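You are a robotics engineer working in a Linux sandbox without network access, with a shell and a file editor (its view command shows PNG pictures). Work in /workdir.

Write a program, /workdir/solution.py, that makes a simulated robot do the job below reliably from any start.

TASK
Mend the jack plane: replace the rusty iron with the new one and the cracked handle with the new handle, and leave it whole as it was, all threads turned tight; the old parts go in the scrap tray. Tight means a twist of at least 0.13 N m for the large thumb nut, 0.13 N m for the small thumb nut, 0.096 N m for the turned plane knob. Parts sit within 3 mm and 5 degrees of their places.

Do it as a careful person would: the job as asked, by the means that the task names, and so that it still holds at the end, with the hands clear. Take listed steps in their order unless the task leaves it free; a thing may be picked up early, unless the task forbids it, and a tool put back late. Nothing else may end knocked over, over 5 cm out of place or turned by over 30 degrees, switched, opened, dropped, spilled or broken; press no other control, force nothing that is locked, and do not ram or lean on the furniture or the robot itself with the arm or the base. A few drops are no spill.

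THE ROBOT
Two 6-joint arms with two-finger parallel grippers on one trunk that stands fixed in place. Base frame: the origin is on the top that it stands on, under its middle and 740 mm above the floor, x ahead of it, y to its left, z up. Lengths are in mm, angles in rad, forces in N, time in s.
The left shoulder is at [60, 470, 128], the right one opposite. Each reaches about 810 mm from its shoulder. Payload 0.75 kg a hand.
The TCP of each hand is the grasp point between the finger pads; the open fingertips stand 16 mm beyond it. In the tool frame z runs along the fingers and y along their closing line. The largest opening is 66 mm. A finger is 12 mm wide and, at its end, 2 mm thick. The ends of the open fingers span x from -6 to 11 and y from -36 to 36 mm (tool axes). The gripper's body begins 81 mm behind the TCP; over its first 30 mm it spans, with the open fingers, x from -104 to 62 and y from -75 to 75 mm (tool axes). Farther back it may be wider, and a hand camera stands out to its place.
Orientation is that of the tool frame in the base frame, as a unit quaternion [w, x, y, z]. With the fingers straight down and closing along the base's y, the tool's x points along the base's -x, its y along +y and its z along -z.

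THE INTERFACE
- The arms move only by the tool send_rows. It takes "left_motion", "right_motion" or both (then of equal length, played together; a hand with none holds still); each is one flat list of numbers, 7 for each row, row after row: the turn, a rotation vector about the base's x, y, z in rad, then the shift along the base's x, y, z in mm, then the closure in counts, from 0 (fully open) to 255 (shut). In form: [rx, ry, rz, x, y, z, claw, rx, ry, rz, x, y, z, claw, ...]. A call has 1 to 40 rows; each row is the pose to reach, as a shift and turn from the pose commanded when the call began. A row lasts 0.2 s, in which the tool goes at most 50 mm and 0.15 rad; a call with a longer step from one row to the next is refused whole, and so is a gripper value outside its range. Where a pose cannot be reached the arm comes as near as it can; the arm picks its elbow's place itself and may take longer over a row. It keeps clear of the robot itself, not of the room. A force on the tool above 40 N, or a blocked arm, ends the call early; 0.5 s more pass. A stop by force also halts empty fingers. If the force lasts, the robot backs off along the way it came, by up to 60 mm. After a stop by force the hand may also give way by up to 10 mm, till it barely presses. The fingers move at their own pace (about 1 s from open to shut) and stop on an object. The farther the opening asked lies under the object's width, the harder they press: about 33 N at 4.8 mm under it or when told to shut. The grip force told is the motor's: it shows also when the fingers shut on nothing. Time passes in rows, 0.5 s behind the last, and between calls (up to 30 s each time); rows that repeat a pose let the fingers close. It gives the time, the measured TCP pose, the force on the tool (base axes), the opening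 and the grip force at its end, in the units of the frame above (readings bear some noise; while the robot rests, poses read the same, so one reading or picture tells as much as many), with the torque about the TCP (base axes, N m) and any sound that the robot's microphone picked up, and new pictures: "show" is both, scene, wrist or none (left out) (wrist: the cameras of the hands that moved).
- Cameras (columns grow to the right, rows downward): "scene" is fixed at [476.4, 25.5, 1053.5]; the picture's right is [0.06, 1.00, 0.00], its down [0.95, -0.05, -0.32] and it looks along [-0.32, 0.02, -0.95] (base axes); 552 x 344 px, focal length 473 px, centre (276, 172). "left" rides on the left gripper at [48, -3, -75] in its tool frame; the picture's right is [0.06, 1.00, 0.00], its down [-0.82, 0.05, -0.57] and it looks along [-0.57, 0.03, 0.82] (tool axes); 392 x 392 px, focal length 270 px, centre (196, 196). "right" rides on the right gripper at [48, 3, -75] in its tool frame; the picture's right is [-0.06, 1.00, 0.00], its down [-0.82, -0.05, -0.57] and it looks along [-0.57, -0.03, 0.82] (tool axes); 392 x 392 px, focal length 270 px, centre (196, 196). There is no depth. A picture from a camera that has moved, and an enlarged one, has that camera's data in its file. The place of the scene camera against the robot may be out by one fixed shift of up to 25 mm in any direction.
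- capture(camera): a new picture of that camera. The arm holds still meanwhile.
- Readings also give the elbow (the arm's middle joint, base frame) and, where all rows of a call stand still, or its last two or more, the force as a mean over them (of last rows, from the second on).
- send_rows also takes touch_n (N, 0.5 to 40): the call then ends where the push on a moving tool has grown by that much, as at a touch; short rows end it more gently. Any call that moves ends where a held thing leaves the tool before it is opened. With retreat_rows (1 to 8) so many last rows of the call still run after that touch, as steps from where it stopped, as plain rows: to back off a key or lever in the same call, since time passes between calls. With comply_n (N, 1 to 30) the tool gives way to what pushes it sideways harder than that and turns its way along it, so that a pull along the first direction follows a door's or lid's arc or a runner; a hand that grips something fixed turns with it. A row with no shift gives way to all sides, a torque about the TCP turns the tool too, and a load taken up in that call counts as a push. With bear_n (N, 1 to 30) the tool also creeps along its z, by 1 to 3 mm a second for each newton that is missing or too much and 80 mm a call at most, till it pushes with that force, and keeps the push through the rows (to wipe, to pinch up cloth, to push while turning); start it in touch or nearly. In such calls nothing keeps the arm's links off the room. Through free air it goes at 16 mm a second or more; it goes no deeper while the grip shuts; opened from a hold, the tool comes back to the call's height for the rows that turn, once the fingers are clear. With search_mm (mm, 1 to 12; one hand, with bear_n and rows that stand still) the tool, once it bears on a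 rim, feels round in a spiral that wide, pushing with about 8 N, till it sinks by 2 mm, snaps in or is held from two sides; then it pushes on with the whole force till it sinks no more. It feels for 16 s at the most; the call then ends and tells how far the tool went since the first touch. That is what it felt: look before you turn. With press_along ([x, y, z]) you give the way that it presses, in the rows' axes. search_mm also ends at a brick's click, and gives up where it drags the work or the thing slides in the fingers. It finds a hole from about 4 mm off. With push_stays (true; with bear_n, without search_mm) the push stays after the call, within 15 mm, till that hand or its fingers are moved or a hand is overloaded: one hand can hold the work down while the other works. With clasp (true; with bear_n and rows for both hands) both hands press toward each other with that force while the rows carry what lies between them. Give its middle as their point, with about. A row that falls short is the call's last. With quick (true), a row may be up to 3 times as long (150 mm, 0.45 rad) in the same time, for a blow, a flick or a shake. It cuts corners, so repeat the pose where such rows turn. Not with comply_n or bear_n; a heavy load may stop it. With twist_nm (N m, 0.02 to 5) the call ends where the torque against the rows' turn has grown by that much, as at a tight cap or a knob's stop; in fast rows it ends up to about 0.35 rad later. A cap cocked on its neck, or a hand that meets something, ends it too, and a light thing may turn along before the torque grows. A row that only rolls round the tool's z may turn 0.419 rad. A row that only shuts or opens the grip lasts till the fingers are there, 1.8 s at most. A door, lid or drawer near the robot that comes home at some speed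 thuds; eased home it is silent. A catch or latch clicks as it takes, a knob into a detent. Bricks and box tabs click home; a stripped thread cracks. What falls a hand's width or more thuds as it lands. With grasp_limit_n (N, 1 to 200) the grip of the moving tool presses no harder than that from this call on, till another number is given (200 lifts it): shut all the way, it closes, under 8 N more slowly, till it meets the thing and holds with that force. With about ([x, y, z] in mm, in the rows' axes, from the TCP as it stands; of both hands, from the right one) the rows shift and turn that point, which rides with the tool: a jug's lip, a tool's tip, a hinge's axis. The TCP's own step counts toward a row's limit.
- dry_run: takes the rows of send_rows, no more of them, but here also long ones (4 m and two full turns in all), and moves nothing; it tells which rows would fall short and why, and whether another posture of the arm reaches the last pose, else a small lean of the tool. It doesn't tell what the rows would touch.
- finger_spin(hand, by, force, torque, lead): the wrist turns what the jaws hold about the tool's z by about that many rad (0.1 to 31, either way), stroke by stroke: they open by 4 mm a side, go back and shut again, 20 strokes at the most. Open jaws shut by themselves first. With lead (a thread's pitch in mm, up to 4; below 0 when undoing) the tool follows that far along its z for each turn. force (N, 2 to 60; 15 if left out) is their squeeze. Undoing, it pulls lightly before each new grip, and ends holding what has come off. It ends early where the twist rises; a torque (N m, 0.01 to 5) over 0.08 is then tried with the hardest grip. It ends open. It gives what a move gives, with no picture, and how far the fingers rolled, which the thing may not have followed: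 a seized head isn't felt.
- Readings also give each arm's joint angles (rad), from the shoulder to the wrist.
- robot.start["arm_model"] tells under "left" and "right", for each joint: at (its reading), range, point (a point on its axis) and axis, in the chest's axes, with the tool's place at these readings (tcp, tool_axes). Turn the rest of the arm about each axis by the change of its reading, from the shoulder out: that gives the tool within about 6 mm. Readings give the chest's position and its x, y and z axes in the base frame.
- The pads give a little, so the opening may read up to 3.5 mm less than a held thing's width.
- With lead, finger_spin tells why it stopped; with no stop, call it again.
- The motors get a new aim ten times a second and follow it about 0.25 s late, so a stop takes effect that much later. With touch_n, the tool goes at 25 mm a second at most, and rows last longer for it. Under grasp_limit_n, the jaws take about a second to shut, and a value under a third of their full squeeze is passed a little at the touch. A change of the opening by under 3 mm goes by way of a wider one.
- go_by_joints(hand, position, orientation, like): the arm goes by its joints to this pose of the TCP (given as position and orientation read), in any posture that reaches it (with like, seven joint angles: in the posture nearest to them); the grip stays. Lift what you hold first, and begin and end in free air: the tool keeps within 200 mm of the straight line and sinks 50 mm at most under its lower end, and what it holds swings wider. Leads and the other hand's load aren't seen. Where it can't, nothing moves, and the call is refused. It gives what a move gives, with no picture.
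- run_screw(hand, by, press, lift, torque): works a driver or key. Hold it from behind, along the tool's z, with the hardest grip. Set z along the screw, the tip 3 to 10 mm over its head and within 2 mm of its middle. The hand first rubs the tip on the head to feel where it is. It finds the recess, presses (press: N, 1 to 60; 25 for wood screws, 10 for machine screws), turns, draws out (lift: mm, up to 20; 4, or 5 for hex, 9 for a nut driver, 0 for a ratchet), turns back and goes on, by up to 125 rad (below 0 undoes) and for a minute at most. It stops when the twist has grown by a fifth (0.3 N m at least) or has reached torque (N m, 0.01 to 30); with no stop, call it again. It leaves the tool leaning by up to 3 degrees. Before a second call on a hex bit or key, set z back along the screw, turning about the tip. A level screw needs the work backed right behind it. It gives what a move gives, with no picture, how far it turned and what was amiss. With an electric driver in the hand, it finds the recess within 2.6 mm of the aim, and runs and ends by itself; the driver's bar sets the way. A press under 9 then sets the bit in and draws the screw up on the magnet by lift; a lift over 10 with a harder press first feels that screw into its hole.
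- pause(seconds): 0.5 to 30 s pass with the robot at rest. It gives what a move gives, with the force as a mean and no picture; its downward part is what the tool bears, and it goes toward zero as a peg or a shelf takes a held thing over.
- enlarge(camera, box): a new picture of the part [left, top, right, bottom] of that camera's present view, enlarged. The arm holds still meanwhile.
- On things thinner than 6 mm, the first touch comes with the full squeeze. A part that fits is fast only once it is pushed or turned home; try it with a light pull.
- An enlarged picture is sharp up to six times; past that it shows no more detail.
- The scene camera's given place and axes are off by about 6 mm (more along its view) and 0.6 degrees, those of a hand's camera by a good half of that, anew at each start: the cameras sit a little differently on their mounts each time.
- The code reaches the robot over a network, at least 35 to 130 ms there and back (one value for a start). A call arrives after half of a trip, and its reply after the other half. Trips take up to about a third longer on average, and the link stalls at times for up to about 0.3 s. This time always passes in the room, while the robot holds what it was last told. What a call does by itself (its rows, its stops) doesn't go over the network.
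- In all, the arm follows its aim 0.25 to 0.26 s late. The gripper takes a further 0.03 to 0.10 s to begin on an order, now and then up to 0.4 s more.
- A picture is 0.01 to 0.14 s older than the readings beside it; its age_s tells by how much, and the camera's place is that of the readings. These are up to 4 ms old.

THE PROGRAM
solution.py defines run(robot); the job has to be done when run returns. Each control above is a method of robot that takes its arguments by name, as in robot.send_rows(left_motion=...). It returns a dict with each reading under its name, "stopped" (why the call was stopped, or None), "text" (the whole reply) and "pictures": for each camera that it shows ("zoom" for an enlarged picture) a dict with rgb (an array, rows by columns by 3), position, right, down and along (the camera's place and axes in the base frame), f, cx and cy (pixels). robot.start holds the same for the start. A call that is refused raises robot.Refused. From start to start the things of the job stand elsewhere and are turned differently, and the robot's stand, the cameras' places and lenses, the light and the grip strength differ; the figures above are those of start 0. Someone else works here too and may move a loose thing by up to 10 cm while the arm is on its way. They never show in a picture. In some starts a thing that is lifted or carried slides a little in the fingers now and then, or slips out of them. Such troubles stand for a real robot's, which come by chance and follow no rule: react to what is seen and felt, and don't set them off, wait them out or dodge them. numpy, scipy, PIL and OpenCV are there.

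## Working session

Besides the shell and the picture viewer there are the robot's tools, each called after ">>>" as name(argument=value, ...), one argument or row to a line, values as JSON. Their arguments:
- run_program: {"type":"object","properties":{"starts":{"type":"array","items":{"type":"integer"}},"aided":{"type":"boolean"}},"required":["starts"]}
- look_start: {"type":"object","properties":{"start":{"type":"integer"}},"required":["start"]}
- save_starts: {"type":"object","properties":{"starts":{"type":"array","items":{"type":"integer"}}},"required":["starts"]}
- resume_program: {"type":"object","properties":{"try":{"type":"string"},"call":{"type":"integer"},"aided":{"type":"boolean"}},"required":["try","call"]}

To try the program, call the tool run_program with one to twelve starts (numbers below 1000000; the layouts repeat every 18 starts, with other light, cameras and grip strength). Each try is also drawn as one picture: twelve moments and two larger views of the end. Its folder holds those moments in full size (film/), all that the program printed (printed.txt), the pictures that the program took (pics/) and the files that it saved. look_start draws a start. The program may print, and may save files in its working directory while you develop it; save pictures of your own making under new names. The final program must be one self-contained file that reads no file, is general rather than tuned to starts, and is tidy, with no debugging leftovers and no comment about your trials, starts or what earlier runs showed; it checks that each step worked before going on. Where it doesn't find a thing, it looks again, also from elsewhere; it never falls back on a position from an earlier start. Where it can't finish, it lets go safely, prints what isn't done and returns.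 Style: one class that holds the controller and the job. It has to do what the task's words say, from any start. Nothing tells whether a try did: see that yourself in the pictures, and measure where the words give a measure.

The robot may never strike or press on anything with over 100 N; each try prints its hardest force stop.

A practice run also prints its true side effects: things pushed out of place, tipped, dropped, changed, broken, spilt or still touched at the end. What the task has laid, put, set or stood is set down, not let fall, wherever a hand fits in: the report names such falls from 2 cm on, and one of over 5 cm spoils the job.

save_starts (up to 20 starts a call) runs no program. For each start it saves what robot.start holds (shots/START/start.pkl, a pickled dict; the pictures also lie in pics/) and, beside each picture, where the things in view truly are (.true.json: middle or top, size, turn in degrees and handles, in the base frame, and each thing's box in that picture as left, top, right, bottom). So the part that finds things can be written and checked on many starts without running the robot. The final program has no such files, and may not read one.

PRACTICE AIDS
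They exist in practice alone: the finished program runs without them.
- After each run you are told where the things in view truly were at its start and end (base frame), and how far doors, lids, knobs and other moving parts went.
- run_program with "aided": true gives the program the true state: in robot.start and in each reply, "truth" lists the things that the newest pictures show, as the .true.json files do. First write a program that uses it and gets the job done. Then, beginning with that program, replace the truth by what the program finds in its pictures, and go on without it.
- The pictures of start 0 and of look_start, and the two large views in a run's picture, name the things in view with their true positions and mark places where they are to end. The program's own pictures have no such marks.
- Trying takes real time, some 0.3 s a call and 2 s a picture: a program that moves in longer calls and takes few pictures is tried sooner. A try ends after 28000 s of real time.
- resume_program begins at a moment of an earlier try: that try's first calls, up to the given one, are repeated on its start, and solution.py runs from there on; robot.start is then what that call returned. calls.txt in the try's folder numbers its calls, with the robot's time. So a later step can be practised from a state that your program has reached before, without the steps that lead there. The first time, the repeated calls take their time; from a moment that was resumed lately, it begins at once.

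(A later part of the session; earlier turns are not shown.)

>>> run_program(
  starts=[0],
  aided=true,
)

```text
start 0: the program ran to its end; ended at 1 s after 7 calls; force stops 0; side effects: none; picture: runs/003_start0/film.png
truly, at the start (base frame, mm): jack plane middle [164.0, -20.0, 54.0], turned 113.0 degrees; new iron middle [243.0, 322.0, 14.0], turned 75.0 degrees; lever cap middle [173.0, -41.0, 26.0], turned 113.0 degrees; new handle middle [53.0, 199.0, 47.0], turned -3.0 degrees; turned plane knob middle [212.0, -130.0, 32.0], turned 113.0 degrees; large thumb nut middle [171.0, -35.0, 50.0], turned 113.0 degrees; small thumb nut middle [126.0, 70.0, 107.0], turned 113.0 degrees; rusty iron middle [171.0, -35.0, 16.0], turned 113.0 degrees; cracked handle middle [126.0, 70.0, 53.0], turned 113.0 degrees; scrap top [210.0, -280.0, 4.0], turned 90.0 degrees; scrap tray middle [210.0, -280.0, 14.0], turned 90.0 degrees; iron rest middle [214.0, 330.0, 6.0], turned 75.0 degrees
truly, at the end (base frame, mm): jack plane middle [164.0, -20.0, 54.0], turned 113.0 degrees; new iron middle [243.0, 322.0, 14.0], turned 75.0 degrees; lever cap middle [173.0, -41.0, 26.0], turned 113.0 degrees; new handle middle [53.0, 199.0, 47.0], turned -3.0 degrees; turned plane knob middle [212.0, -130.0, 32.0], turned 113.0 degrees; large thumb nut middle [171.0, -35.0, 50.0], turned 113.0 degrees; small thumb nut middle [126.0, 70.0, 107.0], turned 113.0 degrees; rusty iron middle [171.0, -35.0, 16.0], turned 113.0 degrees; cracked handle middle [126.0, 70.0, 53.0], turned 113.0 degrees; scrap top [210.0, -280.0, 4.0], turned 90.0 degrees; scrap tray middle [210.0, -280.0, 14.0], turned 90.0 degrees; iron rest middle [214.0, 330.0, 6.0], turned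 75.0 degrees
53.0], 'size': [80.0, 24.0, 94.0], 'yaw': 113.0, 'tilt': 0, 'foot_top_z': [6.0, 100.0]}
{'name': 'scrap', 'top': [210.0, -280.0, 4.0], 'size': [164.0, 214.0], 'yaw': 90.0}
{'name': 'scrap tray', 'centre': [210.0, -280.0, 14.0], 'size': [170.0, 220.0, 28.0], 'yaw': 90.0, 'tilt': 0, 'foot_top_z': [0.0, 28.0]}
{'name': 'iron rest', 'centre': [214.0, 330.0, 6.0], 'size': [78.0, 110.0, 12.0], 'yaw': 75.0, 'tilt': 0, 'foot_top_z': [0.0, 12.0]}
<class 'list'>
3.82 times; it has an f, cx and cy of its own (344, 552, 3) {'position': array([ 476.4,   25.5, 1053.5]), 'right': array([0.0578, 0.9983, 0.    ]), 'down': array([ 0.9466, -0.0548, -0.3177]), 'along': array([-0.3172,  0.0184, -0.9482]), 'f': 1806.3, 'cx': 642.9, 'cy': 657.4, 'age_s': 0.043}
3.82 times; it has an f, cx and cy of its own (344, 552, 3) {'position': array([ 476.4,   25.5, 1053.5]), 'right': array([0.0578, 0.9983, 0.    ]), 'down': array([ 0.9466, -0.0548, -0.3177]), 'along': array([-0.3172,  0.0184, -0.9482]), 'f': 1806.3, 'cx': 298.9, 'cy': 657.4, 'age_s': 0.047}
4.30 times; it has an f, cx and cy of its own (344, 552, 3) {'position': array([ 476.4,   25.5, 1053.5]), 'right': array([0.0578, 0.9983, 0.    ]), 'down': array([ 0.9466, -0.0548, -0.3177]), 'along': array([-0.3172,  0.0184, -0.9482]), 'f': 2032.0, 'cx': 516.8, 'cy': 137.6, 'age_s': 0.06}
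4.30 times; it has an f, cx and cy of its own (344, 552, 3) {'position': array([ 476.4,   25.5, 1053.5]), 'right': array([0.0578, 0.9983, 0.    ]), 'down': array([ 0.9466, -0.0548, -0.3177]), 'along': array([-0.3172,  0.0184, -0.9482]), 'f': 2032.0, 'cx': 215.8, 'cy': 180.6, 'age_s': 0.074}
5.73 times; it has an f, cx and cy of its own (344, 552, 3) {'position': array([ 476.4,   25.5, 1053.5]), 'right': array([0.0578, 0.9983, 0.    ]), 'down': array([ 0.9466, -0.0548, -0.3177]), 'along': array([-0.3172,  0.0184, -0.9482]), 'f': 2709.4, 'cx': -148.3, 'cy': 441.5, 'age_s': 0.078}
4.59 times; it has an f, cx and cy of its own (344, 552, 3) {'position': array([ 476.4,   25.5, 1053.5]), 'right': array([0.0578, 0.9983, 0.    ]), 'down': array([ 0.9466, -0.0548, -0.3177]), 'along': array([-0.3172,  0.0184, -0.9482]), 'f': 2167.5, 'cx': -304.2, 'cy': 55.0, 'age_s': 0.101}
3.13 times; it has an f, cx and cy of its own (344, 552, 3) {'position': array([ 476.4,   25.5, 1053.5]), 'right': array([0.0578, 0.9983, 0.    ]), 'down': array([ 0.9466, -0.0548, -0.3177]), 'along': array([-0.3172,  0.0184, -0.9482]), 'f': 1477.8, 'cx': 716.9, 'cy': 68.8, 'age_s': 0.105}
```

```bash
cd /workdir; ls -R runs; cat runs/003_start0/calls.txt; cat > /tmp/a.py <<'E'
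import pickle, json, numpy as np
from PIL import Image
for i in list(range(36))+[37,51]:
    t=json.load(open(f'shots/{i}/pics/000_scene.true.json'))
    s=pickle.load(open(f'shots/{i}/start.pkl','rb'))
    d={o['name']:o for o in t['things']}
    print(i,*[ (n[:8],d[n]['centre'],d[n]['yaw'],d[n]['tilt']) for n in ('jack plane','new handle','new iron') if n in d], s['pictures']['scene']['position'], s['pictures']['scene']['f'], s['left_position'], s['right_position'])
E
python3 /tmp/a.py
cat > mont.py <<'E'
import sys, numpy as np
from PIL import Image
out=sys.argv[1]; n=int(sys.argv[2]); fs=sys.argv[3:]
ims=[Image.open(f).convert('RGB') for f in fs]
w=max(i.width for i in ims); h=max(i.height for i in ims)
M=Image.new('RGB',(w*n,h*((len(ims)+n-1)//n)))
for k,i in enumerate(ims): M.paste(i,((k%n)*w,(k//n)*h))
M.save(out)
E
python3 mont.py pics/m.png 3 runs/003_start0/pics/*zoom*.png
```

```text
runs:
003_start0

runs/003_start0:
calls.txt
film
film.png
pics
printed.txt
solution.py

runs/003_start0/film:
00_0s.png
01_0s.png
02_0s.png
03_0s.png
04_0s.png
05_0s.png
06_1s.png
07_1s.png
08_1s.png
09_1s.png
10_1s.png
11_1s.png

runs/003_start0/pics:
000_left.json
000_left.png
000_right.json
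000_right.png
000_scene.json
000_scene.png
001_zoom.json
001_zoom.png
002_zoom.json
002_zoom.png
003_zoom.json
003_zoom.png
004_zoom.json
004_zoom.png
005_zoom.json
005_zoom.png
006_zoom.json
006_zoom.png
007_zoom.json
007_zoom.png
1 0.1 s enlarge
2 0.1 s enlarge
3 0.2 s enlarge
4 0.3 s enlarge
5 0.4 s enlarge
6 0.5 s enlarge
7 0.5 s enlarge
0 ('jack pla', [164.0, -20.0, 54.0], 113.0, 0) ('new hand', [53.0, 199.0, 47.0], -3.0, 0) ('new iron', [243.0, 322.0, 14.0], 75.0, 0) [ 476.4   25.5 1053.5] 472.6 [396.8, 469.6, 254.1] [367.3, -268.8, 259.1]
1 ('jack pla', [103.0, 66.0, 54.0], 95.0, 0) ('new hand', [218.0, 258.0, 28.0], -143.0, 89) ('new iron', [254.0, 254.0, 14.0], 120.0, 0) [ 336.3 -141.3  981.2] 359.1 [277.5, 220.9, 299.2] [349.3, -60.2, 257.0]
2 ('jack pla', [161.0, 28.0, 54.0], 111.0, 0) ('new hand', [33.0, 146.0, 47.0], -96.0, 0) ('new iron', [262.0, 318.0, 14.0], 107.0, 0) [ 315.5  154.3 1013.6] 408.5 [331.3, 127.0, 257.3] [261.8, -125.4, 302.3]
3 ('jack pla', [145.0, 60.0, 54.0], 100.0, 0) ('new hand', [274.0, 29.0, 47.0], 114.0, 0) ('new iron', [213.0, 352.0, 14.0], 101.0, 0) [ 322.1  -11.7 1033.6] 447.7 [298.5, 191.0, 279.9] [346.1, -78.1, 257.0]
4 ('jack pla', [154.0, 81.0, 54.0], 73.0, 0) ('new hand', [-23.0, 178.0, 47.0], 81.0, 0) ('new iron', [241.0, 388.0, 14.0], 96.0, 0) [ 298.    -7.9 1052.3] 464.2 [307.6, 284.5, 336.3] [288.9, -28.8, 256.3]
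5 ('jack pla', [136.0, 35.0, 54.0], 94.0, 0) ('new hand', [39.0, 89.0, 47.0], 176.0, 0) ('new iron', [227.0, 298.0, 14.0], 101.0, 0) [ 346.1  135.7 1000.3] 472.6 [332.2, 124.8, 257.7] [329.0, -131.2, 257.7]
6 ('jack pla', [133.0, 35.0, 54.0], 104.0, 0) ('new hand', [269.0, 170.0, 47.0], -165.0, 0) ('new iron', [266.0, 297.0, 14.0], 75.0, 0) [470.8 776.7 322. ] 414.6 [328.1, 134.1, 258.6] [273.0, -98.5, 281.1]
7 ('jack pla', [111.0, -23.0, 54.0], -94.0, 0) ('new hand', [208.0, -319.0, 47.0], 31.0, 0) ('new iron', [36.0, -264.0, 14.0], -114.0, 0) [-153.5  -14.  1003.9] 472.6 [332.4, 124.0, 256.9] [333.0, -120.3, 258.4]
8 ('jack pla', [135.0, 18.0, 54.0], 102.0, 0) ('new hand', [275.0, -43.0, 47.0], 35.0, 0) ('new iron', [242.0, 252.0, 14.0], 69.0, 0) [1051.4  998.8 1033.8] 472.6 [345.5, 79.3, 257.2] [263.5, -121.3, 297.2]
9 ('jack pla', [161.0, 48.0, 54.0], 75.0, 0) ('new hand', [3.0, 132.0, 47.0], -26.0, 0) ('new iron', [186.0, 310.0, 14.0], 72.0, 0) [ 435.1  100.6 1020.1] 448.6 [306.1, 179.4, 284.0] [282.4, -67.6, 296.2]
10 ('jack pla', [169.0, 76.0, 54.0], 87.0, 0) ('new hand', [48.0, 234.0, 47.0], 34.0, 0) ('new iron', [267.0, 362.0, 14.0], 101.0, 0) [ 320.4  248.8 1018.8] 437.0 [356.6, 263.7, 258.3] [344.8, -83.5, 256.9]
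11 ('jack pla', [150.0, 79.0, 54.0], 78.0, 0) ('new hand', [20.0, 242.0, 47.0], -101.0, 0) ('new iron', [183.0, 350.0, 14.0], 108.0, 0) [ 416.3 -204.9 1051.9] 409.6 [275.5, 223.4, 328.6] [300.8, -470.1, 326.2]
12 ('jack pla', [114.0, -17.0, 54.0], 82.0, 0) ('new hand', [-5.0, 156.0, 47.0], -178.0, 0) ('new iron', [115.0, 311.0, 14.0], 84.0, 0) [565.5 530.6 834.5] 472.6 [300.4, 470.0, 326.1] [300.2, -470.0, 323.1]
13 ('jack pla', [164.0, 83.0, 54.0], 107.0, 0) ('new hand', [127.0, 333.0, 47.0], -109.0, 0) ('new iron', [301.0, 309.0, 14.0], 82.0, 0) [ 487.8 -195.1 1017.7] 385.8 [323.0, 267.0, 297.1] [300.8, -470.1, 326.0]
14 ('jack pla', [109.0, 36.0, 54.0], 99.0, 0) ('new hand', [240.0, 95.0, 47.0], 114.0, 0) ('new iron', [103.0, 286.0, 14.0], 112.0, 0) [ 264.8   16.9 1026.6] 444.1 [308.8, 172.7, 258.4] [342.7, -92.4, 257.0]
15 ('jack pla', [139.0, 92.0, 54.0], 78.0, 0) ('new hand', [91.0, 114.0, 30.0], 141.0, 66) ('new iron', [262.0, 336.0, 14.0], 89.0, 0) [ 321.9  163.4 1019.3] 381.5 [298.9, 338.4, 334.5] [289.1, -27.4, 256.2]
16 ('jack pla', [198.0, -7.0, 54.0], 97.0, 0) ('new hand', [58.0, 128.0, 47.0], -160.0, 0) ('new iron', [209.0, 346.0, 14.0], 106.0, 0) [ 431.5   13.4 1041.1] 472.6 [345.8, 79.5, 256.6] [306.9, -177.5, 258.6]
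17 ('jack pla', [166.0, 23.0, 54.0], 77.0, 0) ('new hand', [10.0, 128.0, 47.0], 116.0, 0) ('new iron', [184.0, 303.0, 14.0], 64.0, 0) [ 416.4 -167.4 1063.7] 472.6 [281.1, 72.0, 279.6] [396.5, -469.6, 274.5]
18 ('jack pla', [164.0, -20.0, 54.0], 113.0, 0) ('new hand', [53.0, 199.0, 47.0], -3.0, 0) ('new iron', [243.0, 322.0, 14.0], 75.0, 0) [953.3 868.7 572.3] 472.6 [289.2, 27.3, 257.1] [367.0, -346.3, 259.7]
19 ('jack pla', [103.0, 66.0, 54.0], 95.0, 0) ('new hand', [218.0, 258.0, 28.0], -143.0, 89) ('new iron', [254.0, 254.0, 14.0], 120.0, 0) [ 572.7  592.7 1151.3] 472.6 [371.9, 326.4, 280.7] [300.6, -469.9, 326.5]
20 ('jack pla', [161.0, 28.0, 54.0], 111.0, 0) ('new hand', [33.0, 146.0, 47.0], -96.0, 0) ('new iron', [262.0, 318.0, 14.0], 107.0, 0) [ 449.5  124.4 1347.7] 472.6 [314.1, 164.8, 257.9] [334.6, -116.8, 258.0]
21 ('jack pla', [145.0, 60.0, 54.0], 100.0, 0) ('new hand', [274.0, 29.0, 47.0], 114.0, 0) ('new iron', [213.0, 352.0, 14.0], 101.0, 0) [ 305.5 -152.2 1014. ] 364.9 [301.6, 186.0, 288.5] [342.6, -89.8, 257.1]
22 ('jack pla', [154.0, 81.0, 54.0], 73.0, 0) ('new hand', [-23.0, 178.0, 47.0], 81.0, 0) ('new iron', [241.0, 388.0, 14.0], 96.0, 0) [519.8 420.3 926.1] 388.4 [390.9, 306.6, 258.9] [300.8, -470.0, 325.8]
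23 ('jack pla', [136.0, 35.0, 54.0], 94.0, 0) ('new hand', [39.0, 89.0, 47.0], 176.0, 0) ('new iron', [227.0, 298.0, 14.0], 101.0, 0) [375.8 258.3 965.1] 472.6 [328.9, 132.8, 258.0] [273.6, -96.5, 289.7]
24 ('jack pla', [133.0, 35.0, 54.0], 104.0, 0) ('new hand', [269.0, 170.0, 47.0], -165.0, 0) ('new iron', [266.0, 297.0, 14.0], 75.0, 0) [352.6 166.9 993.8] 367.2 [317.0, 158.8, 258.8] [277.1, -85.9, 291.5]
25 ('jack pla', [111.0, -23.0, 54.0], -94.0, 0) ('new hand', [208.0, -319.0, 47.0], 31.0, 0) ('new iron', [36.0, -264.0, 14.0], -114.0, 0) [-165.3   28.1  998.7] 472.6 [328.9, 132.5, 257.4] [328.4, -132.2, 258.1]
26 ('jack pla', [135.0, 18.0, 54.0], 102.0, 0) ('new hand', [275.0, -43.0, 47.0], 35.0, 0) ('new iron', [242.0, 252.0, 14.0], 69.0, 0) [476.8 -45.6 984.3] 472.6 [343.4, 87.6, 257.7] [345.4, -235.9, 258.8]
27 ('jack pla', [161.0, 48.0, 54.0], 75.0, 0) ('new hand', [2.0, 132.0, 47.0], -26.0, 0) ('new iron', [186.0, 310.0, 14.0], 72.0, 0) [ 379.8  179.4 1027.2] 430.6 [302.5, 185.4, 258.9] [345.1, -81.5, 256.8]
28 ('jack pla', [169.0, 76.0, 54.0], 87.0, 0) ('new hand', [48.0, 234.0, 47.0], 34.0, 0) ('new iron', [267.0, 362.0, 14.0], 101.0, 0) [ 397.6  135.1 1017.2] 429.4 [296.2, 194.8, 258.7] [287.8, -39.2, 256.7]
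29 ('jack pla', [150.0, 79.0, 54.0], 78.0, 0) ('new hand', [20.0, 242.0, 47.0], -101.0, 0) ('new iron', [183.0, 350.0, 14.0], 108.0, 0) [336.5 334.3 982. ] 464.3 [418.4, 365.8, 258.4] [349.7, -59.3, 256.4]
30 ('jack pla', [114.0, -17.0, 54.0], 82.0, 0) ('new hand', [-5.0, 156.0, 47.0], -178.0, 0) ('new iron', [115.0, 311.0, 14.0], 84.0, 0) [ 422.8  -93.1 1075.4] 472.6 [289.7, 25.9, 256.6] [396.5, -469.9, 253.4]
31 ('jack pla', [164.0, 83.0, 54.0], 107.0, 0) ('new hand', [127.0, 333.0, 47.0], -109.0, 0) ('new iron', [301.0, 309.0, 14.0], 82.0, 0) [ 360.5  206.7 1006.1] 472.6 [356.1, 282.0, 259.1] [288.4, -33.3, 256.6]
32 ('jack pla', [109.0, 36.0, 54.0], 99.0, 0) ('new hand', [240.0, 95.0, 47.0], 114.0, 0) ('new iron', [103.0, 286.0, 14.0], 112.0, 0) [ 323.8  123.4 1006.1] 404.3 [317.8, 156.8, 257.9] [325.9, -138.8, 257.7]
33 ('jack pla', [139.0, 92.0, 54.0], 78.0, 0) ('new hand', [91.0, 114.0, 30.0], 141.0, 66) ('new iron', [262.0, 335.0, 14.0], 89.0, 0) [ 391.6   98.3 1058.1] 419.0 [293.1, 299.4, 352.7] [301.0, -470.2, 326.6]
34 ('jack pla', [198.0, -7.0, 54.0], 97.0, 0) ('new hand', [58.0, 128.0, 47.0], -160.0, 0) ('new iron', [209.0, 346.0, 14.0], 106.0, 0) [ 354.8   73.7 1058.7] 415.5 [348.3, 68.2, 256.3] [312.0, -167.7, 258.8]
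35 ('jack pla', [166.0, 23.0, 54.0], 77.0, 0) ('new hand', [10.0, 128.0, 47.0], 116.0, 0) ('new iron', [184.0, 303.0, 14.0], 64.0, 0) [ 410.8 -320.6 1027.6] 472.6 [343.2, 88.7, 257.1] [396.3, -469.5, 252.0]
37 ('jack pla', [103.0, 66.0, 54.0], 95.0, 0) ('new hand', [218.0, 258.0, 28.0], -143.0, 89) ('new iron', [254.0, 254.0, 14.0], 120.0, 0) [ 310.3    7.8 1001.1] 472.6 [291.1, 202.7, 310.6] [347.5, -70.3, 257.5]
51 ('jack pla', [139.0, 92.0, 54.0], 78.0, 0) ('new hand', [91.0, 114.0, 30.0], 141.0, 66) ('new iron', [262.0, 335.0, 14.0], 89.0, 0) [ 413.9 -148.6 1054.9] 435.7 [298.2, 294.4, 347.7] [300.8, -470.0, 326.6]
```

View /workdir/pics/m.png

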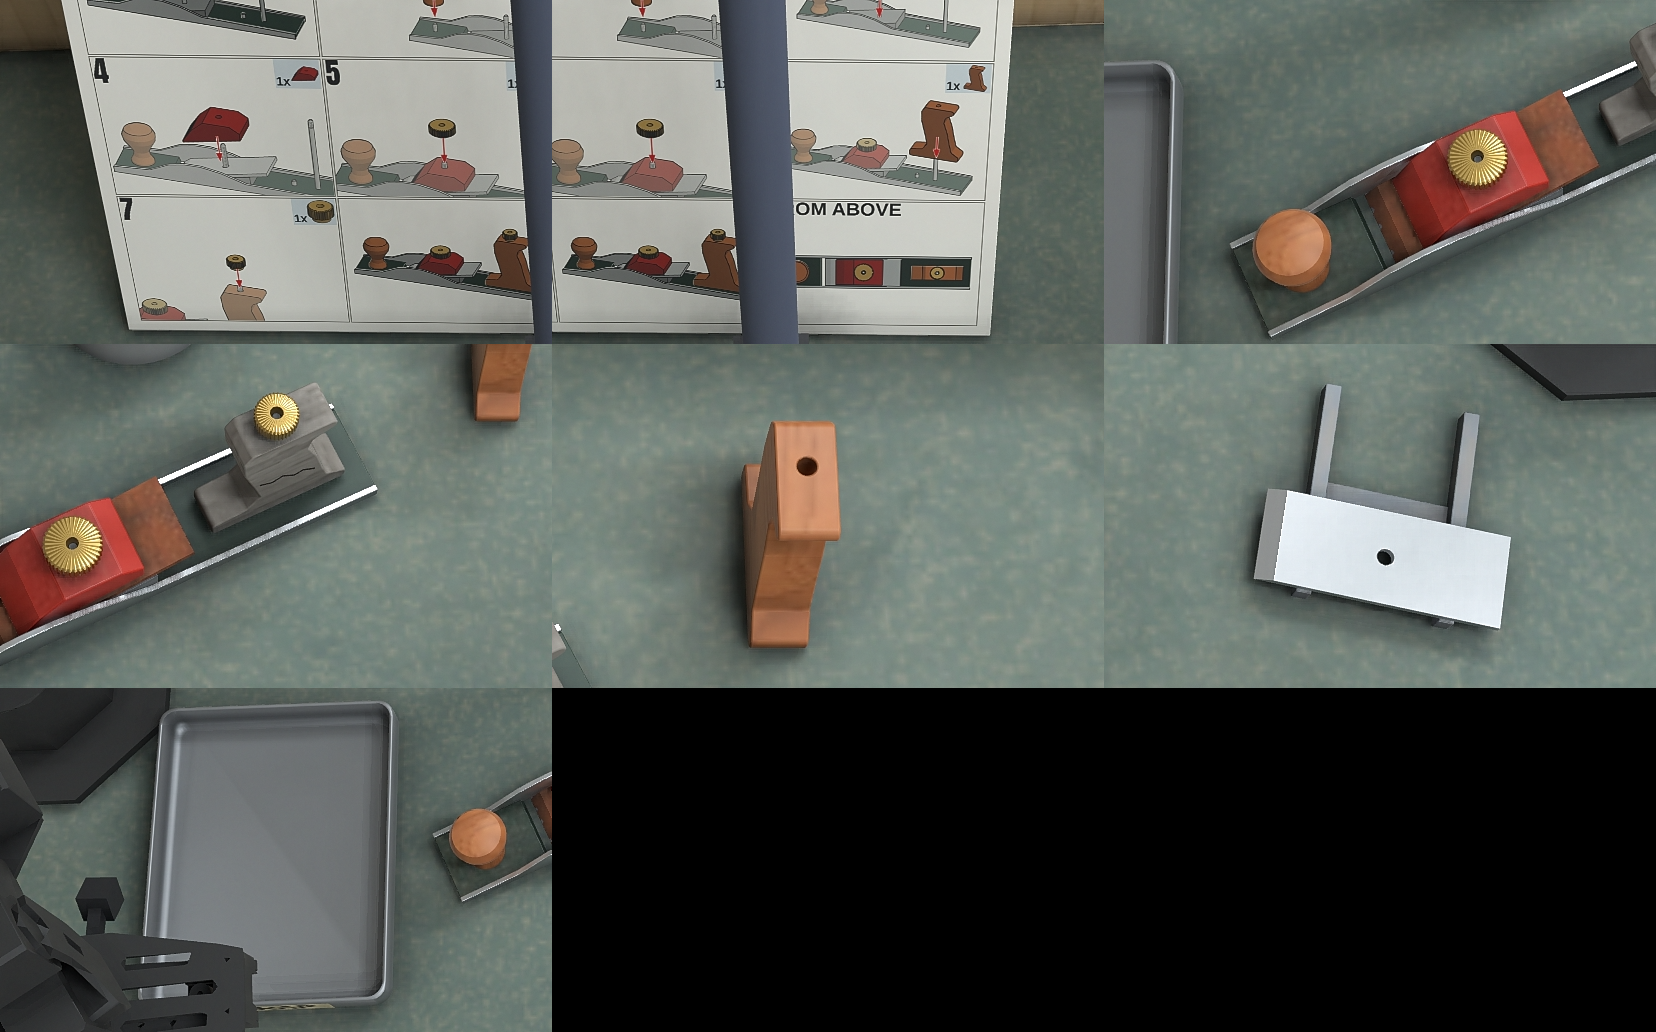

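```bash
cd /workdir; cat > solution.py <<'E'
import numpy as np
def run(robot):
    p=robot.start['pictures']['scene']
    def proj(P):
        d=np.array(P,float)-p['position']
        z=d@p['along']
        return p['cx']+p['f']*(d@p['right'])/z, p['cy']+p['f']*(d@p['down'])/z, z
    for t in robot.start['truth']:
        if t['name'] in ('turned plane knob','lever cap','cracked handle','new handle','new iron','jack plane','plane leaflet'):
            u,v,z=proj(t['centre'])
            h=max(29,{'jack plane':110,'plane leaflet':150}.get(t['name'],70)*p['f']/z)
            box=[int(max(0,u-1.6*h)),int(max(0,v-h)),int(min(552,u+1.6*h)),int(min(344,v+h))]
            r=robot.enlarge(camera='scene',box=box)
    if abs(p['position'][0]-565)<5:
        for box in ([305,10,430,110],[385,45,510,145],[305,70,430,170],[365,110,490,210]):
            r=robot.enlarge(camera='scene',box=box)
E
```

```text
(no output)
```

>>> run_program(
  starts=[6,12,18,1,15,19,33],
  aided=true,
)

```text
start 6: the program ran to its end; ended at 1 s after 6 calls; force stops 0; side effects: none; picture: runs/004_start6/film.png
truly, at the start (base frame, mm): jack plane middle [133.0, 35.0, 54.0], turned 104.0 degrees; new iron middle [266.0, 297.0, 14.0], turned 75.0 degrees; lever cap middle [138.0, 13.0, 26.0], turned 104.0 degrees; new handle middle [269.0, 170.0, 47.0], turned -165.0 degrees; turned plane knob middle [161.0, -82.0, 32.0], turned 104.0 degrees; large thumb nut middle [137.0, 19.0, 50.0], turned 104.0 degrees; small thumb nut middle [110.0, 130.0, 107.0], turned 104.0 degrees; rusty iron middle [137.0, 18.0, 16.0], turned 104.0 degrees; cracked handle middle [110.0, 130.0, 53.0], turned 104.0 degrees; iron rest middle [237.0, 305.0, 6.0], turned 75.0 degrees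; scrap tray middle [160.0, -230.0, 14.0], turned 90.0 degrees
truly, at the end (base frame, mm): jack plane middle [133.0, 35.0, 54.0], turned 104.0 degrees; new iron middle [266.0, 297.0, 14.0], turned 75.0 degrees; lever cap middle [138.0, 13.0, 26.0], turned 104.0 degrees; new handle middle [269.0, 170.0, 47.0], turned -165.0 degrees; turned plane knob middle [161.0, -82.0, 32.0], turned 104.0 degrees; large thumb nut middle [137.0, 19.0, 50.0], turned 104.0 degrees; small thumb nut middle [110.0, 130.0, 107.0], turned 104.0 degrees; rusty iron middle [137.0, 18.0, 16.0], turned 104.0 degrees; cracked handle middle [110.0, 130.0, 53.0], turned 104.0 degrees; iron rest middle [237.0, 305.0, 6.0], turned 75.0 degrees; scrap tray middle [160.0, -230.0, 14.0], turned 90.0 degrees

start 12: the program ran to its end; ended at 1 s after 10 calls; force stops 0; side effects: none; picture: runs/004_start12/film.png
truly, at the start (base frame, mm): jack plane middle [114.0, -17.0, 54.0], turned 82.0 degrees; new iron middle [115.0, 311.0, 14.0], turned 84.0 degrees; lever cap middle [111.0, -40.0, 26.0], turned 82.0 degrees; new handle middle [-5.0, 156.0, 47.0], turned -178.0 degrees; turned plane knob middle [97.0, -136.0, 32.0], turned 82.0 degrees; large thumb nut middle [112.0, -33.0, 50.0], turned 82.0 degrees; small thumb nut middle [128.0, 80.0, 107.0], turned 82.0 degrees; rusty iron middle [112.0, -34.0, 16.0], turned 82.0 degrees; cracked handle middle [128.0, 80.0, 53.0], turned 82.0 degrees; scrap top [160.0, -280.0, 4.0], turned 90.0 degrees; scrap tray middle [160.0, -280.0, 14.0], turned 90.0 degrees; iron rest middle [85.0, 314.0, 6.0], turned 84.0 degrees
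truly, at the end (base frame, mm): jack plane middle [114.0, -17.0, 54.0], turned 82.0 degrees; new iron middle [115.0, 311.0, 14.0], turned 84.0 degrees; lever cap middle [111.0, -40.0, 26.0], turned 82.0 degrees; new handle middle [-5.0, 156.0, 47.0], turned -178.0 degrees; turned plane knob middle [97.0, -136.0, 32.0], turned 82.0 degrees; large thumb nut middle [112.0, -33.0, 50.0], turned 82.0 degrees; small thumb nut middle [128.0, 80.0, 107.0], turned 82.0 degrees; rusty iron middle [112.0, -34.0, 16.0], turned 82.0 degrees; cracked handle middle [128.0, 80.0, 53.0], turned 82.0 degrees; scrap top [160.0, -280.0, 4.0], turned 90.0 degrees; scrap tray middle [160.0, -280.0, 14.0], turned 90.0 degrees; iron rest middle [85.0, 314.0, 6.0], turned 84.0 degrees

start 18: the program ran to its end; ended at 0 s after 6 calls; force stops 0; side effects: none; picture: runs/004_start18/film.png
truly, at the start (base frame, mm): jack plane middle [164.0, -20.0, 54.0], turned 113.0 degrees; new iron middle [243.0, 322.0, 14.0], turned 75.0 degrees; lever cap middle [173.0, -41.0, 26.0], turned 113.0 degrees; new handle middle [53.0, 199.0, 47.0], turned -3.0 degrees; turned plane knob middle [212.0, -130.0, 32.0], turned 113.0 degrees; large thumb nut middle [171.0, -35.0, 50.0], turned 113.0 degrees; small thumb nut middle [126.0, 70.0, 107.0], turned 113.0 degrees; rusty iron middle [171.0, -35.0, 16.0], turned 113.0 degrees; cracked handle middle [126.0, 70.0, 53.0], turned 113.0 degrees; scrap top [210.0, -280.0, 4.0], turned 90.0 degrees; scrap tray middle [210.0, -280.0, 14.0], turned 90.0 degrees; iron rest middle [214.0, 330.0, 6.0], turned 75.0 degrees
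truly, at the end (base frame, mm): jack plane middle [164.0, -20.0, 54.0], turned 113.0 degrees; new iron middle [243.0, 322.0, 14.0], turned 75.0 degrees; lever cap middle [173.0, -41.0, 26.0], turned 113.0 degrees; new handle middle [53.0, 199.0, 47.0], turned -3.0 degrees; turned plane knob middle [212.0, -130.0, 32.0], turned 113.0 degrees; large thumb nut middle [171.0, -35.0, 50.0], turned 113.0 degrees; small thumb nut middle [126.0, 70.0, 107.0], turned 113.0 degrees; rusty iron middle [171.0, -35.0, 16.0], turned 113.0 degrees; cracked handle middle [126.0, 70.0, 53.0], turned 113.0 degrees; scrap top [210.0, -280.0, 4.0], turned 90.0 degrees; scrap tray middle [210.0, -280.0, 14.0], turned 90.0 degrees; iron rest middle [214.0, 330.0, 6.0], turned 75.0 degrees

start 1: the program ran to its end; ended at 1 s after 6 calls; force stops 0; side effects: none; picture: runs/004_start1/film.png
truly, at the start (base frame, mm): jack plane middle [103.0, 66.0, 54.0], turned 95.0 degrees; new iron middle [254.0, 254.0, 14.0], turned 120.0 degrees; lever cap middle [105.0, 43.0, 26.0], turned 95.0 degrees; new handle middle [218.0, 258.0, 28.0], turned -143.0 degrees; turned plane knob middle [113.0, -54.0, 32.0], turned 95.0 degrees; large thumb nut middle [104.0, 50.0, 50.0], turned 95.0 degrees; small thumb nut middle [95.0, 163.0, 107.0], turned 95.0 degrees; rusty iron middle [104.0, 49.0, 16.0], turned 95.0 degrees; cracked handle middle [95.0, 163.0, 53.0], turned 95.0 degrees; scrap top [160.0, -230.0, 4.0], turned 90.0 degrees; iron rest middle [228.0, 239.0, 6.0], turned 120.0 degrees; scrap tray middle [160.0, -230.0, 14.0], turned 90.0 degrees
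truly, at the end (base frame, mm): jack plane middle [103.0, 66.0, 54.0], turned 95.0 degrees; new iron middle [254.0, 254.0, 14.0], turned 120.0 degrees; lever cap middle [105.0, 43.0, 26.0], turned 95.0 degrees; new handle middle [218.0, 258.0, 28.0], turned -143.0 degrees; turned plane knob middle [113.0, -54.0, 32.0], turned 95.0 degrees; large thumb nut middle [104.0, 50.0, 50.0], turned 95.0 degrees; small thumb nut middle [95.0, 163.0, 107.0], turned 95.0 degrees; rusty iron middle [104.0, 49.0, 16.0], turned 95.0 degrees; cracked handle middle [95.0, 163.0, 53.0], turned 95.0 degrees; scrap top [160.0, -230.0, 4.0], turned 90.0 degrees; iron rest middle [228.0, 239.0, 6.0], turned 120.0 degrees; scrap tray middle [160.0, -230.0, 14.0], turned 90.0 degrees

start 15: the program ran to its end; ended at 0 s after 6 calls; force stops 0; side effects: none; picture: runs/004_start15/film.png
truly, at the start (base frame, mm): jack plane middle [139.0, 92.0, 54.0], turned 78.0 degrees; new iron middle [262.0, 336.0, 14.0], turned 89.0 degrees; lever cap middle [135.0, 70.0, 26.0], turned 78.0 degrees; new handle middle [91.0, 114.0, 30.0], turned 141.0 degrees; turned plane knob middle [115.0, -26.0, 32.0], turned 78.0 degrees; large thumb nut middle [136.0, 76.0, 50.0], turned 78.0 degrees; small thumb nut middle [159.0, 188.0, 107.0], turned 78.0 degrees; rusty iron middle [136.0, 75.0, 16.0], turned 78.0 degrees; cracked handle middle [159.0, 188.0, 53.0], turned 78.0 degrees; iron rest middle [232.0, 336.0, 6.0], turned 89.0 degrees; scrap tray middle [160.0, -230.0, 14.0], turned 90.0 degrees
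truly, at the end (base frame, mm): jack plane middle [139.0, 92.0, 54.0], turned 78.0 degrees; new iron middle [262.0, 336.0, 14.0], turned 89.0 degrees; lever cap middle [135.0, 70.0, 26.0], turned 78.0 degrees; new handle middle [91.0, 114.0, 30.0], turned 141.0 degrees; turned plane knob middle [115.0, -26.0, 32.0], turned 78.0 degrees; large thumb nut middle [136.0, 76.0, 50.0], turned 78.0 degrees; small thumb nut middle [159.0, 188.0, 107.0], turned 78.0 degrees; rusty iron middle [136.0, 75.0, 16.0], turned 78.0 degrees; cracked handle middle [159.0, 188.0, 53.0], turned 78.0 degrees; iron rest middle [232.0, 336.0, 6.0], turned 89.0 degrees; scrap tray middle [160.0, -230.0, 14.0], turned 90.0 degrees

start 19: the program ran to its end; ended at 1 s after 6 calls; force stops 0; side effects: none; picture: runs/004_start19/film.png
truly, at the start (base frame, mm): jack plane middle [103.0, 66.0, 54.0], turned 95.0 degrees; new iron middle [254.0, 254.0, 14.0], turned 120.0 degrees; lever cap middle [105.0, 43.0, 26.0], turned 95.0 degrees; new handle middle [218.0, 258.0, 28.0], turned -143.0 degrees; turned plane knob middle [113.0, -54.0, 32.0], turned 95.0 degrees; large thumb nut middle [104.0, 50.0, 50.0], turned 95.0 degrees; small thumb nut middle [95.0, 163.0, 107.0], turned 95.0 degrees; rusty iron middle [104.0, 49.0, 16.0], turned 95.0 degrees; cracked handle middle [95.0, 163.0, 53.0], turned 95.0 degrees; scrap top [160.0, -230.0, 4.0], turned 90.0 degrees; scrap tray middle [160.0, -230.0, 14.0], turned 90.0 degrees
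truly, at the end (base frame, mm): jack plane middle [103.0, 66.0, 54.0], turned 95.0 degrees; new iron middle [254.0, 254.0, 14.0], turned 120.0 degrees; lever cap middle [105.0, 43.0, 26.0], turned 95.0 degrees; new handle middle [218.0, 258.0, 28.0], turned -143.0 degrees; turned plane knob middle [113.0, -54.0, 32.0], turned 95.0 degrees; large thumb nut middle [104.0, 50.0, 50.0], turned 95.0 degrees; small thumb nut middle [95.0, 163.0, 107.0], turned 95.0 degrees; rusty iron middle [104.0, 49.0, 16.0], turned 95.0 degrees; cracked handle middle [95.0, 163.0, 53.0], turned 95.0 degrees; scrap top [160.0, -230.0, 4.0], turned 90.0 degrees; scrap tray middle [160.0, -230.0, 14.0], turned 90.0 degrees

start 33: the program ran to its end; ended at 0 s after 6 calls; force stops 0; side effects: none; picture: runs/004_start33/film.png
truly, at the start (base frame, mm): jack plane middle [139.0, 92.0, 54.0], turned 78.0 degrees; new iron middle [262.0, 335.0, 14.0], turned 89.0 degrees; lever cap middle [135.0, 70.0, 26.0], turned 78.0 degrees; new handle middle [91.0, 114.0, 30.0], turned 141.0 degrees; turned plane knob middle [115.0, -26.0, 32.0], turned 78.0 degrees; large thumb nut middle [136.0, 76.0, 50.0], turned 78.0 degrees; small thumb nut middle [159.0, 188.0, 107.0], turned 78.0 degrees; rusty iron middle [136.0, 75.0, 16.0], turned 78.0 degrees; cracked handle middle [159.0, 188.0, 53.0], turned 78.0 degrees; scrap top [160.0, -230.0, 4.0], turned 90.0 degrees; iron rest middle [232.0, 336.0, 6.0], turned 89.0 degrees; scrap tray middle [160.0, -230.0, 14.0], turned 90.0 degrees
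truly, at the end (base frame, mm): jack plane middle [139.0, 92.0, 54.0], turned 78.0 degrees; new iron middle [262.0, 335.0, 14.0], turned 89.0 degrees; lever cap middle [135.0, 70.0, 26.0], turned 78.0 degrees; new handle middle [91.0, 114.0, 30.0], turned 141.0 degrees; turned plane knob middle [115.0, -26.0, 32.0], turned 78.0 degrees; large thumb nut middle [136.0, 76.0, 50.0], turned 78.0 degrees; small thumb nut middle [159.0, 188.0, 107.0], turned 78.0 degrees; rusty iron middle [136.0, 75.0, 16.0], turned 78.0 degrees; cracked handle middle [159.0, 188.0, 53.0], turned 78.0 degrees; scrap top [160.0, -230.0, 4.0], turned 90.0 degrees; iron rest middle [232.0, 336.0, 6.0], turned 89.0 degrees; scrap tray middle [160.0, -230.0, 14.0], turned 90.0 degrees
```

```bash
cd /workdir; python3 mont.py pics/m.png 3 runs/004_start6/pics/*zoom*.png runs/004_start18/pics/*zoom*.png;  python3 mont.py pics/m1.png 3 runs/004_start12/pics/00[789]*zoom*.png runs/004_start12/pics/010*zoom*.png runs/004_start1/pics/003*zoom*.png runs/004_start19/pics/00[24]*zoom*.png  runs/004_start15/pics/004*zoom*.png runs/004_start33/pics/004*zoom*.png
```

```text
(no output)
```

View /workdir/pics/m.png

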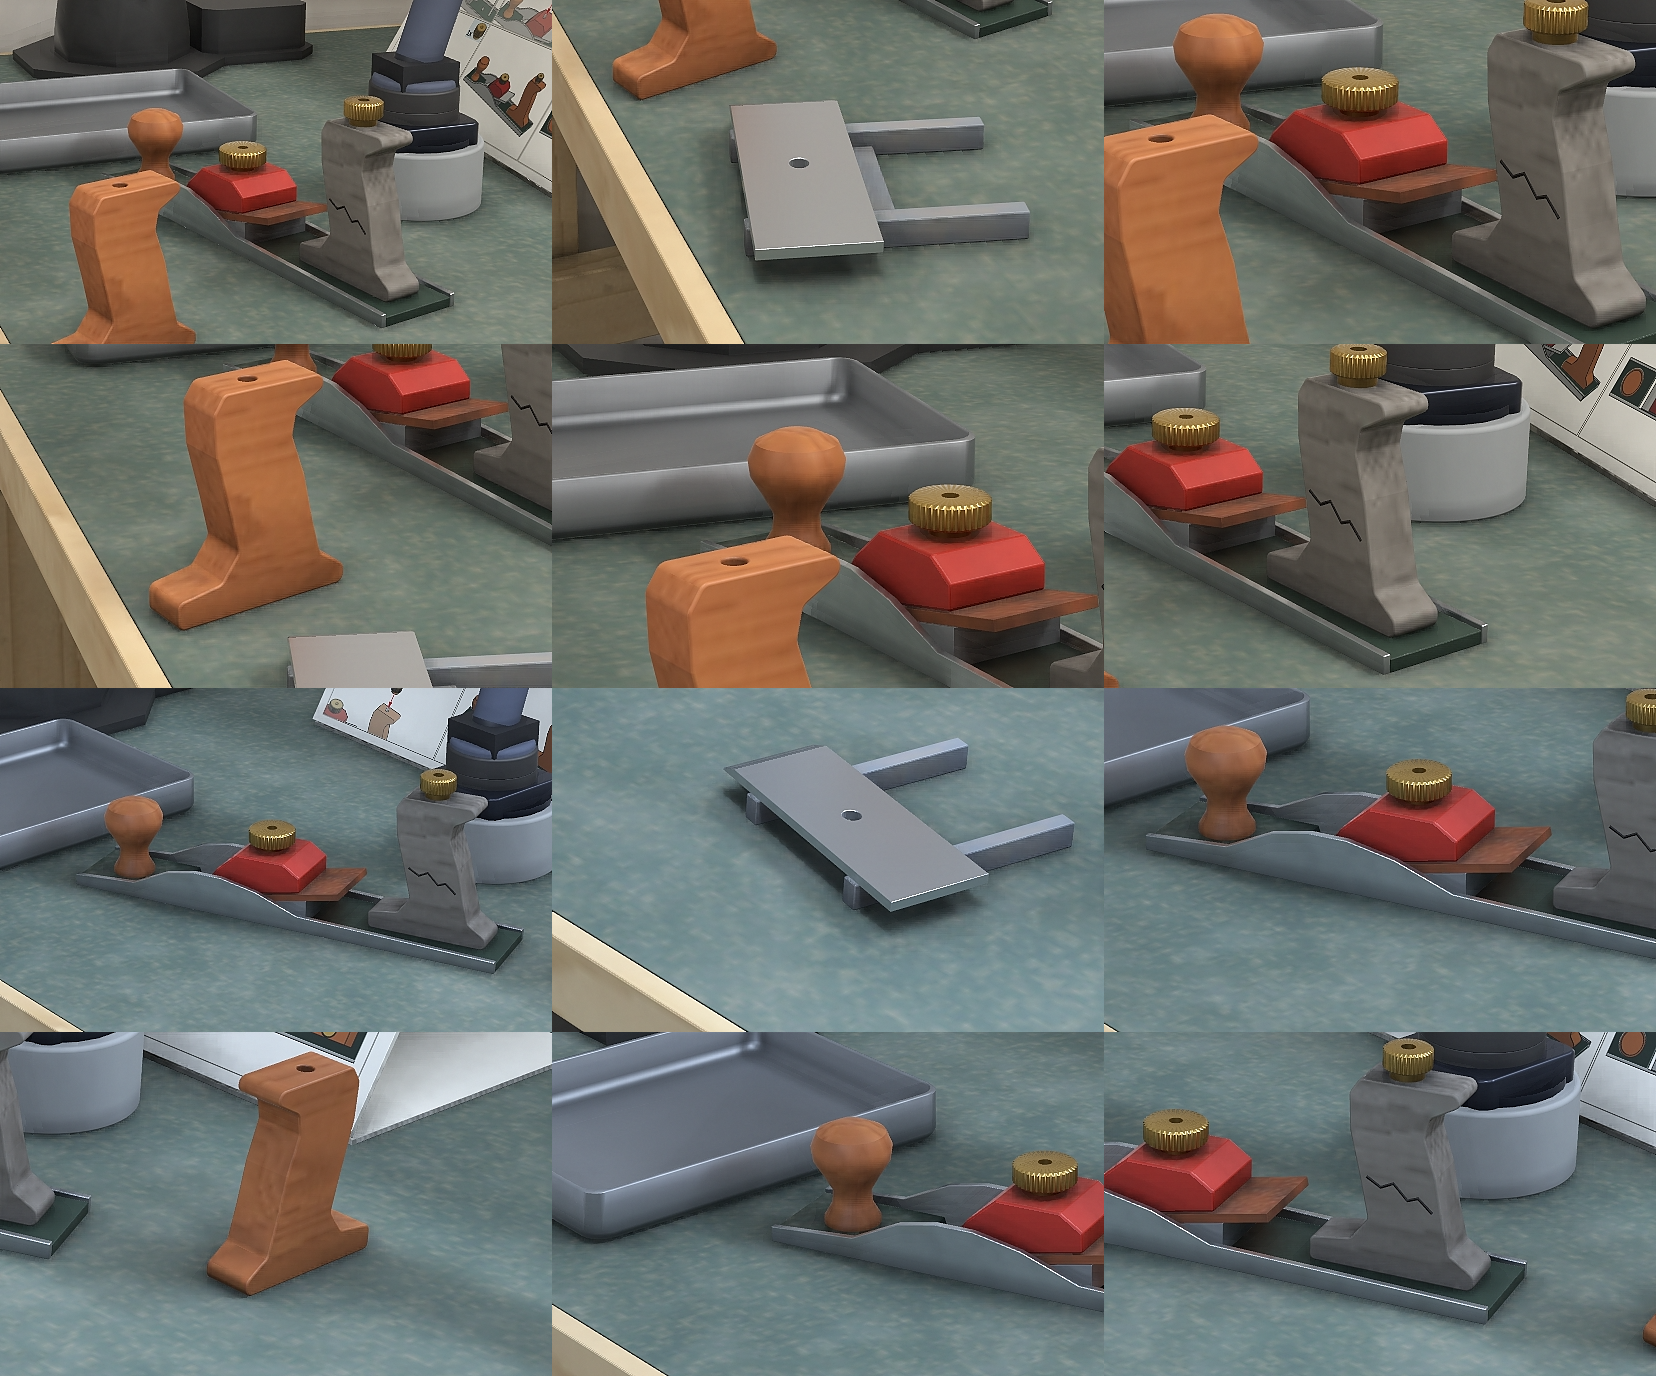

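View /workdir/pics/m1.png

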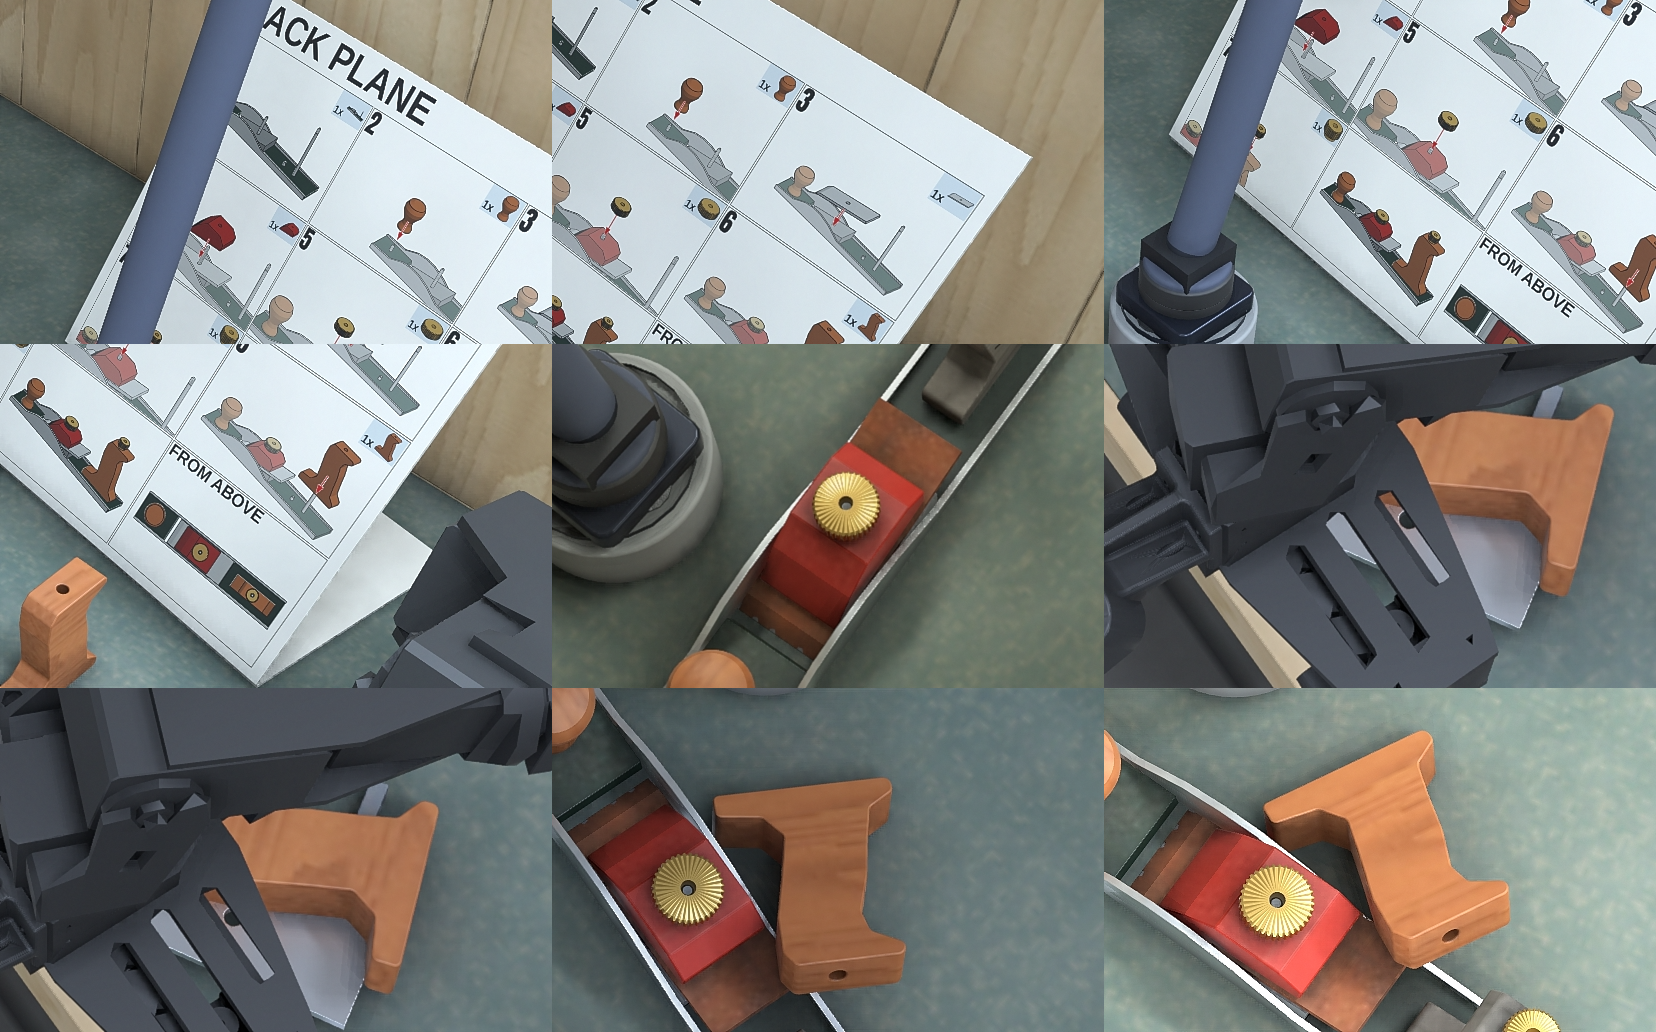

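```bash
cd /workdir
cat > solution.py <<'E'
import numpy as np, pickle, time
from scipy.spatial.transform import Rotation as Rot
LOG=[]
def RQ(q): return Rot.from_quat([q[1],q[2],q[3],q[0]]).as_matrix()
def down(yaw,pitch=0):
    return Rot.from_euler('z',yaw,degrees=True).as_matrix()@Rot.from_euler('y',pitch,degrees=True).as_matrix()@np.diag([-1.,1,-1])
class J:
    def __init__(s,robot):
        s.r=robot; s.last=robot.start
        s.cmd={h:(np.array(s.last[h+'_position'],float),RQ(s.last[h+'_orientation'])) for h in('left','right')}
    def rep(s,h,tag):
        r=s.last; p,R=s.cmd[h]
        e=np.array(r[h+'_position'])-p; w=np.degrees(Rot.from_matrix(RQ(r[h+'_orientation'])@R.T).as_rotvec())
        print(tag,'t',r['time'],'pos',r[h+'_position'],'err',e.round(1),w.round(2),'F',r[h+'_contact_force'],r[h+'_torque'],r['stopped'])
    def go(s,h,p,R,claw=0,step=40,hold=1,show='none'):
        p0,R0=s.cmd[h]; d=np.array(p,float)-p0; w=Rot.from_matrix(R@R0.T).as_rotvec()
        n=int(max(1,np.ceil(np.linalg.norm(d)/step),np.ceil(np.linalg.norm(w)/0.14)))
        rows=[]
        for k in list(range(1,n+1))+[n]*hold: rows+=[*(w*k/n),*(d*k/n),claw]
        t=time.time()
        s.last=s.r.send_rows(**{h+'_motion':[float(x) for x in rows]},show=show)
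        s.cmd[h]=(np.array(p,float),R)
        LOG.append((h,np.array(p),R,s.last))
def run(robot):
    j=J(robot); h='left'
    j.go(h,[200,100,250],down(0),show='wrist'); j.rep(h,'a'); print(j.last['text'])
    j.go(h,[190,0,150],down(23),show='wrist'); j.rep(h,'b')
    p=np.array([190.,0,150])
    for ax in range(3):
        for d in [1]*8+[-1]*12+[1]*4:
            p=p.copy(); p[ax]+=d
            j.go(h,p,down(23),hold=0); j.rep(h,f'{ax} {d}')
    j.last=robot.pause(seconds=3); j.rep(h,'pause')
    for yaw in (-60,-30,0,60,113,150,203):
        j.go(h,[200,0,180],down(yaw),show='wrist'); j.rep(h,f'yaw{yaw}')
    q=Rot.from_matrix(down(0)).as_quat()
    j.last=robot.go_by_joints(hand=h,position=[250,100,250],orientation=[q[3],q[0],q[1],q[2]]); j.cmd[h]=(np.array([250.,100,250]),down(0)); j.rep(h,'joints'); print(j.last['text'])
    print(robot.dry_run(left_motion=[0,0,0,-200,-80,-100,0])['text'])
    pickle.dump(LOG,open('log.pkl','wb'))
E
```

```text
(no output)
```

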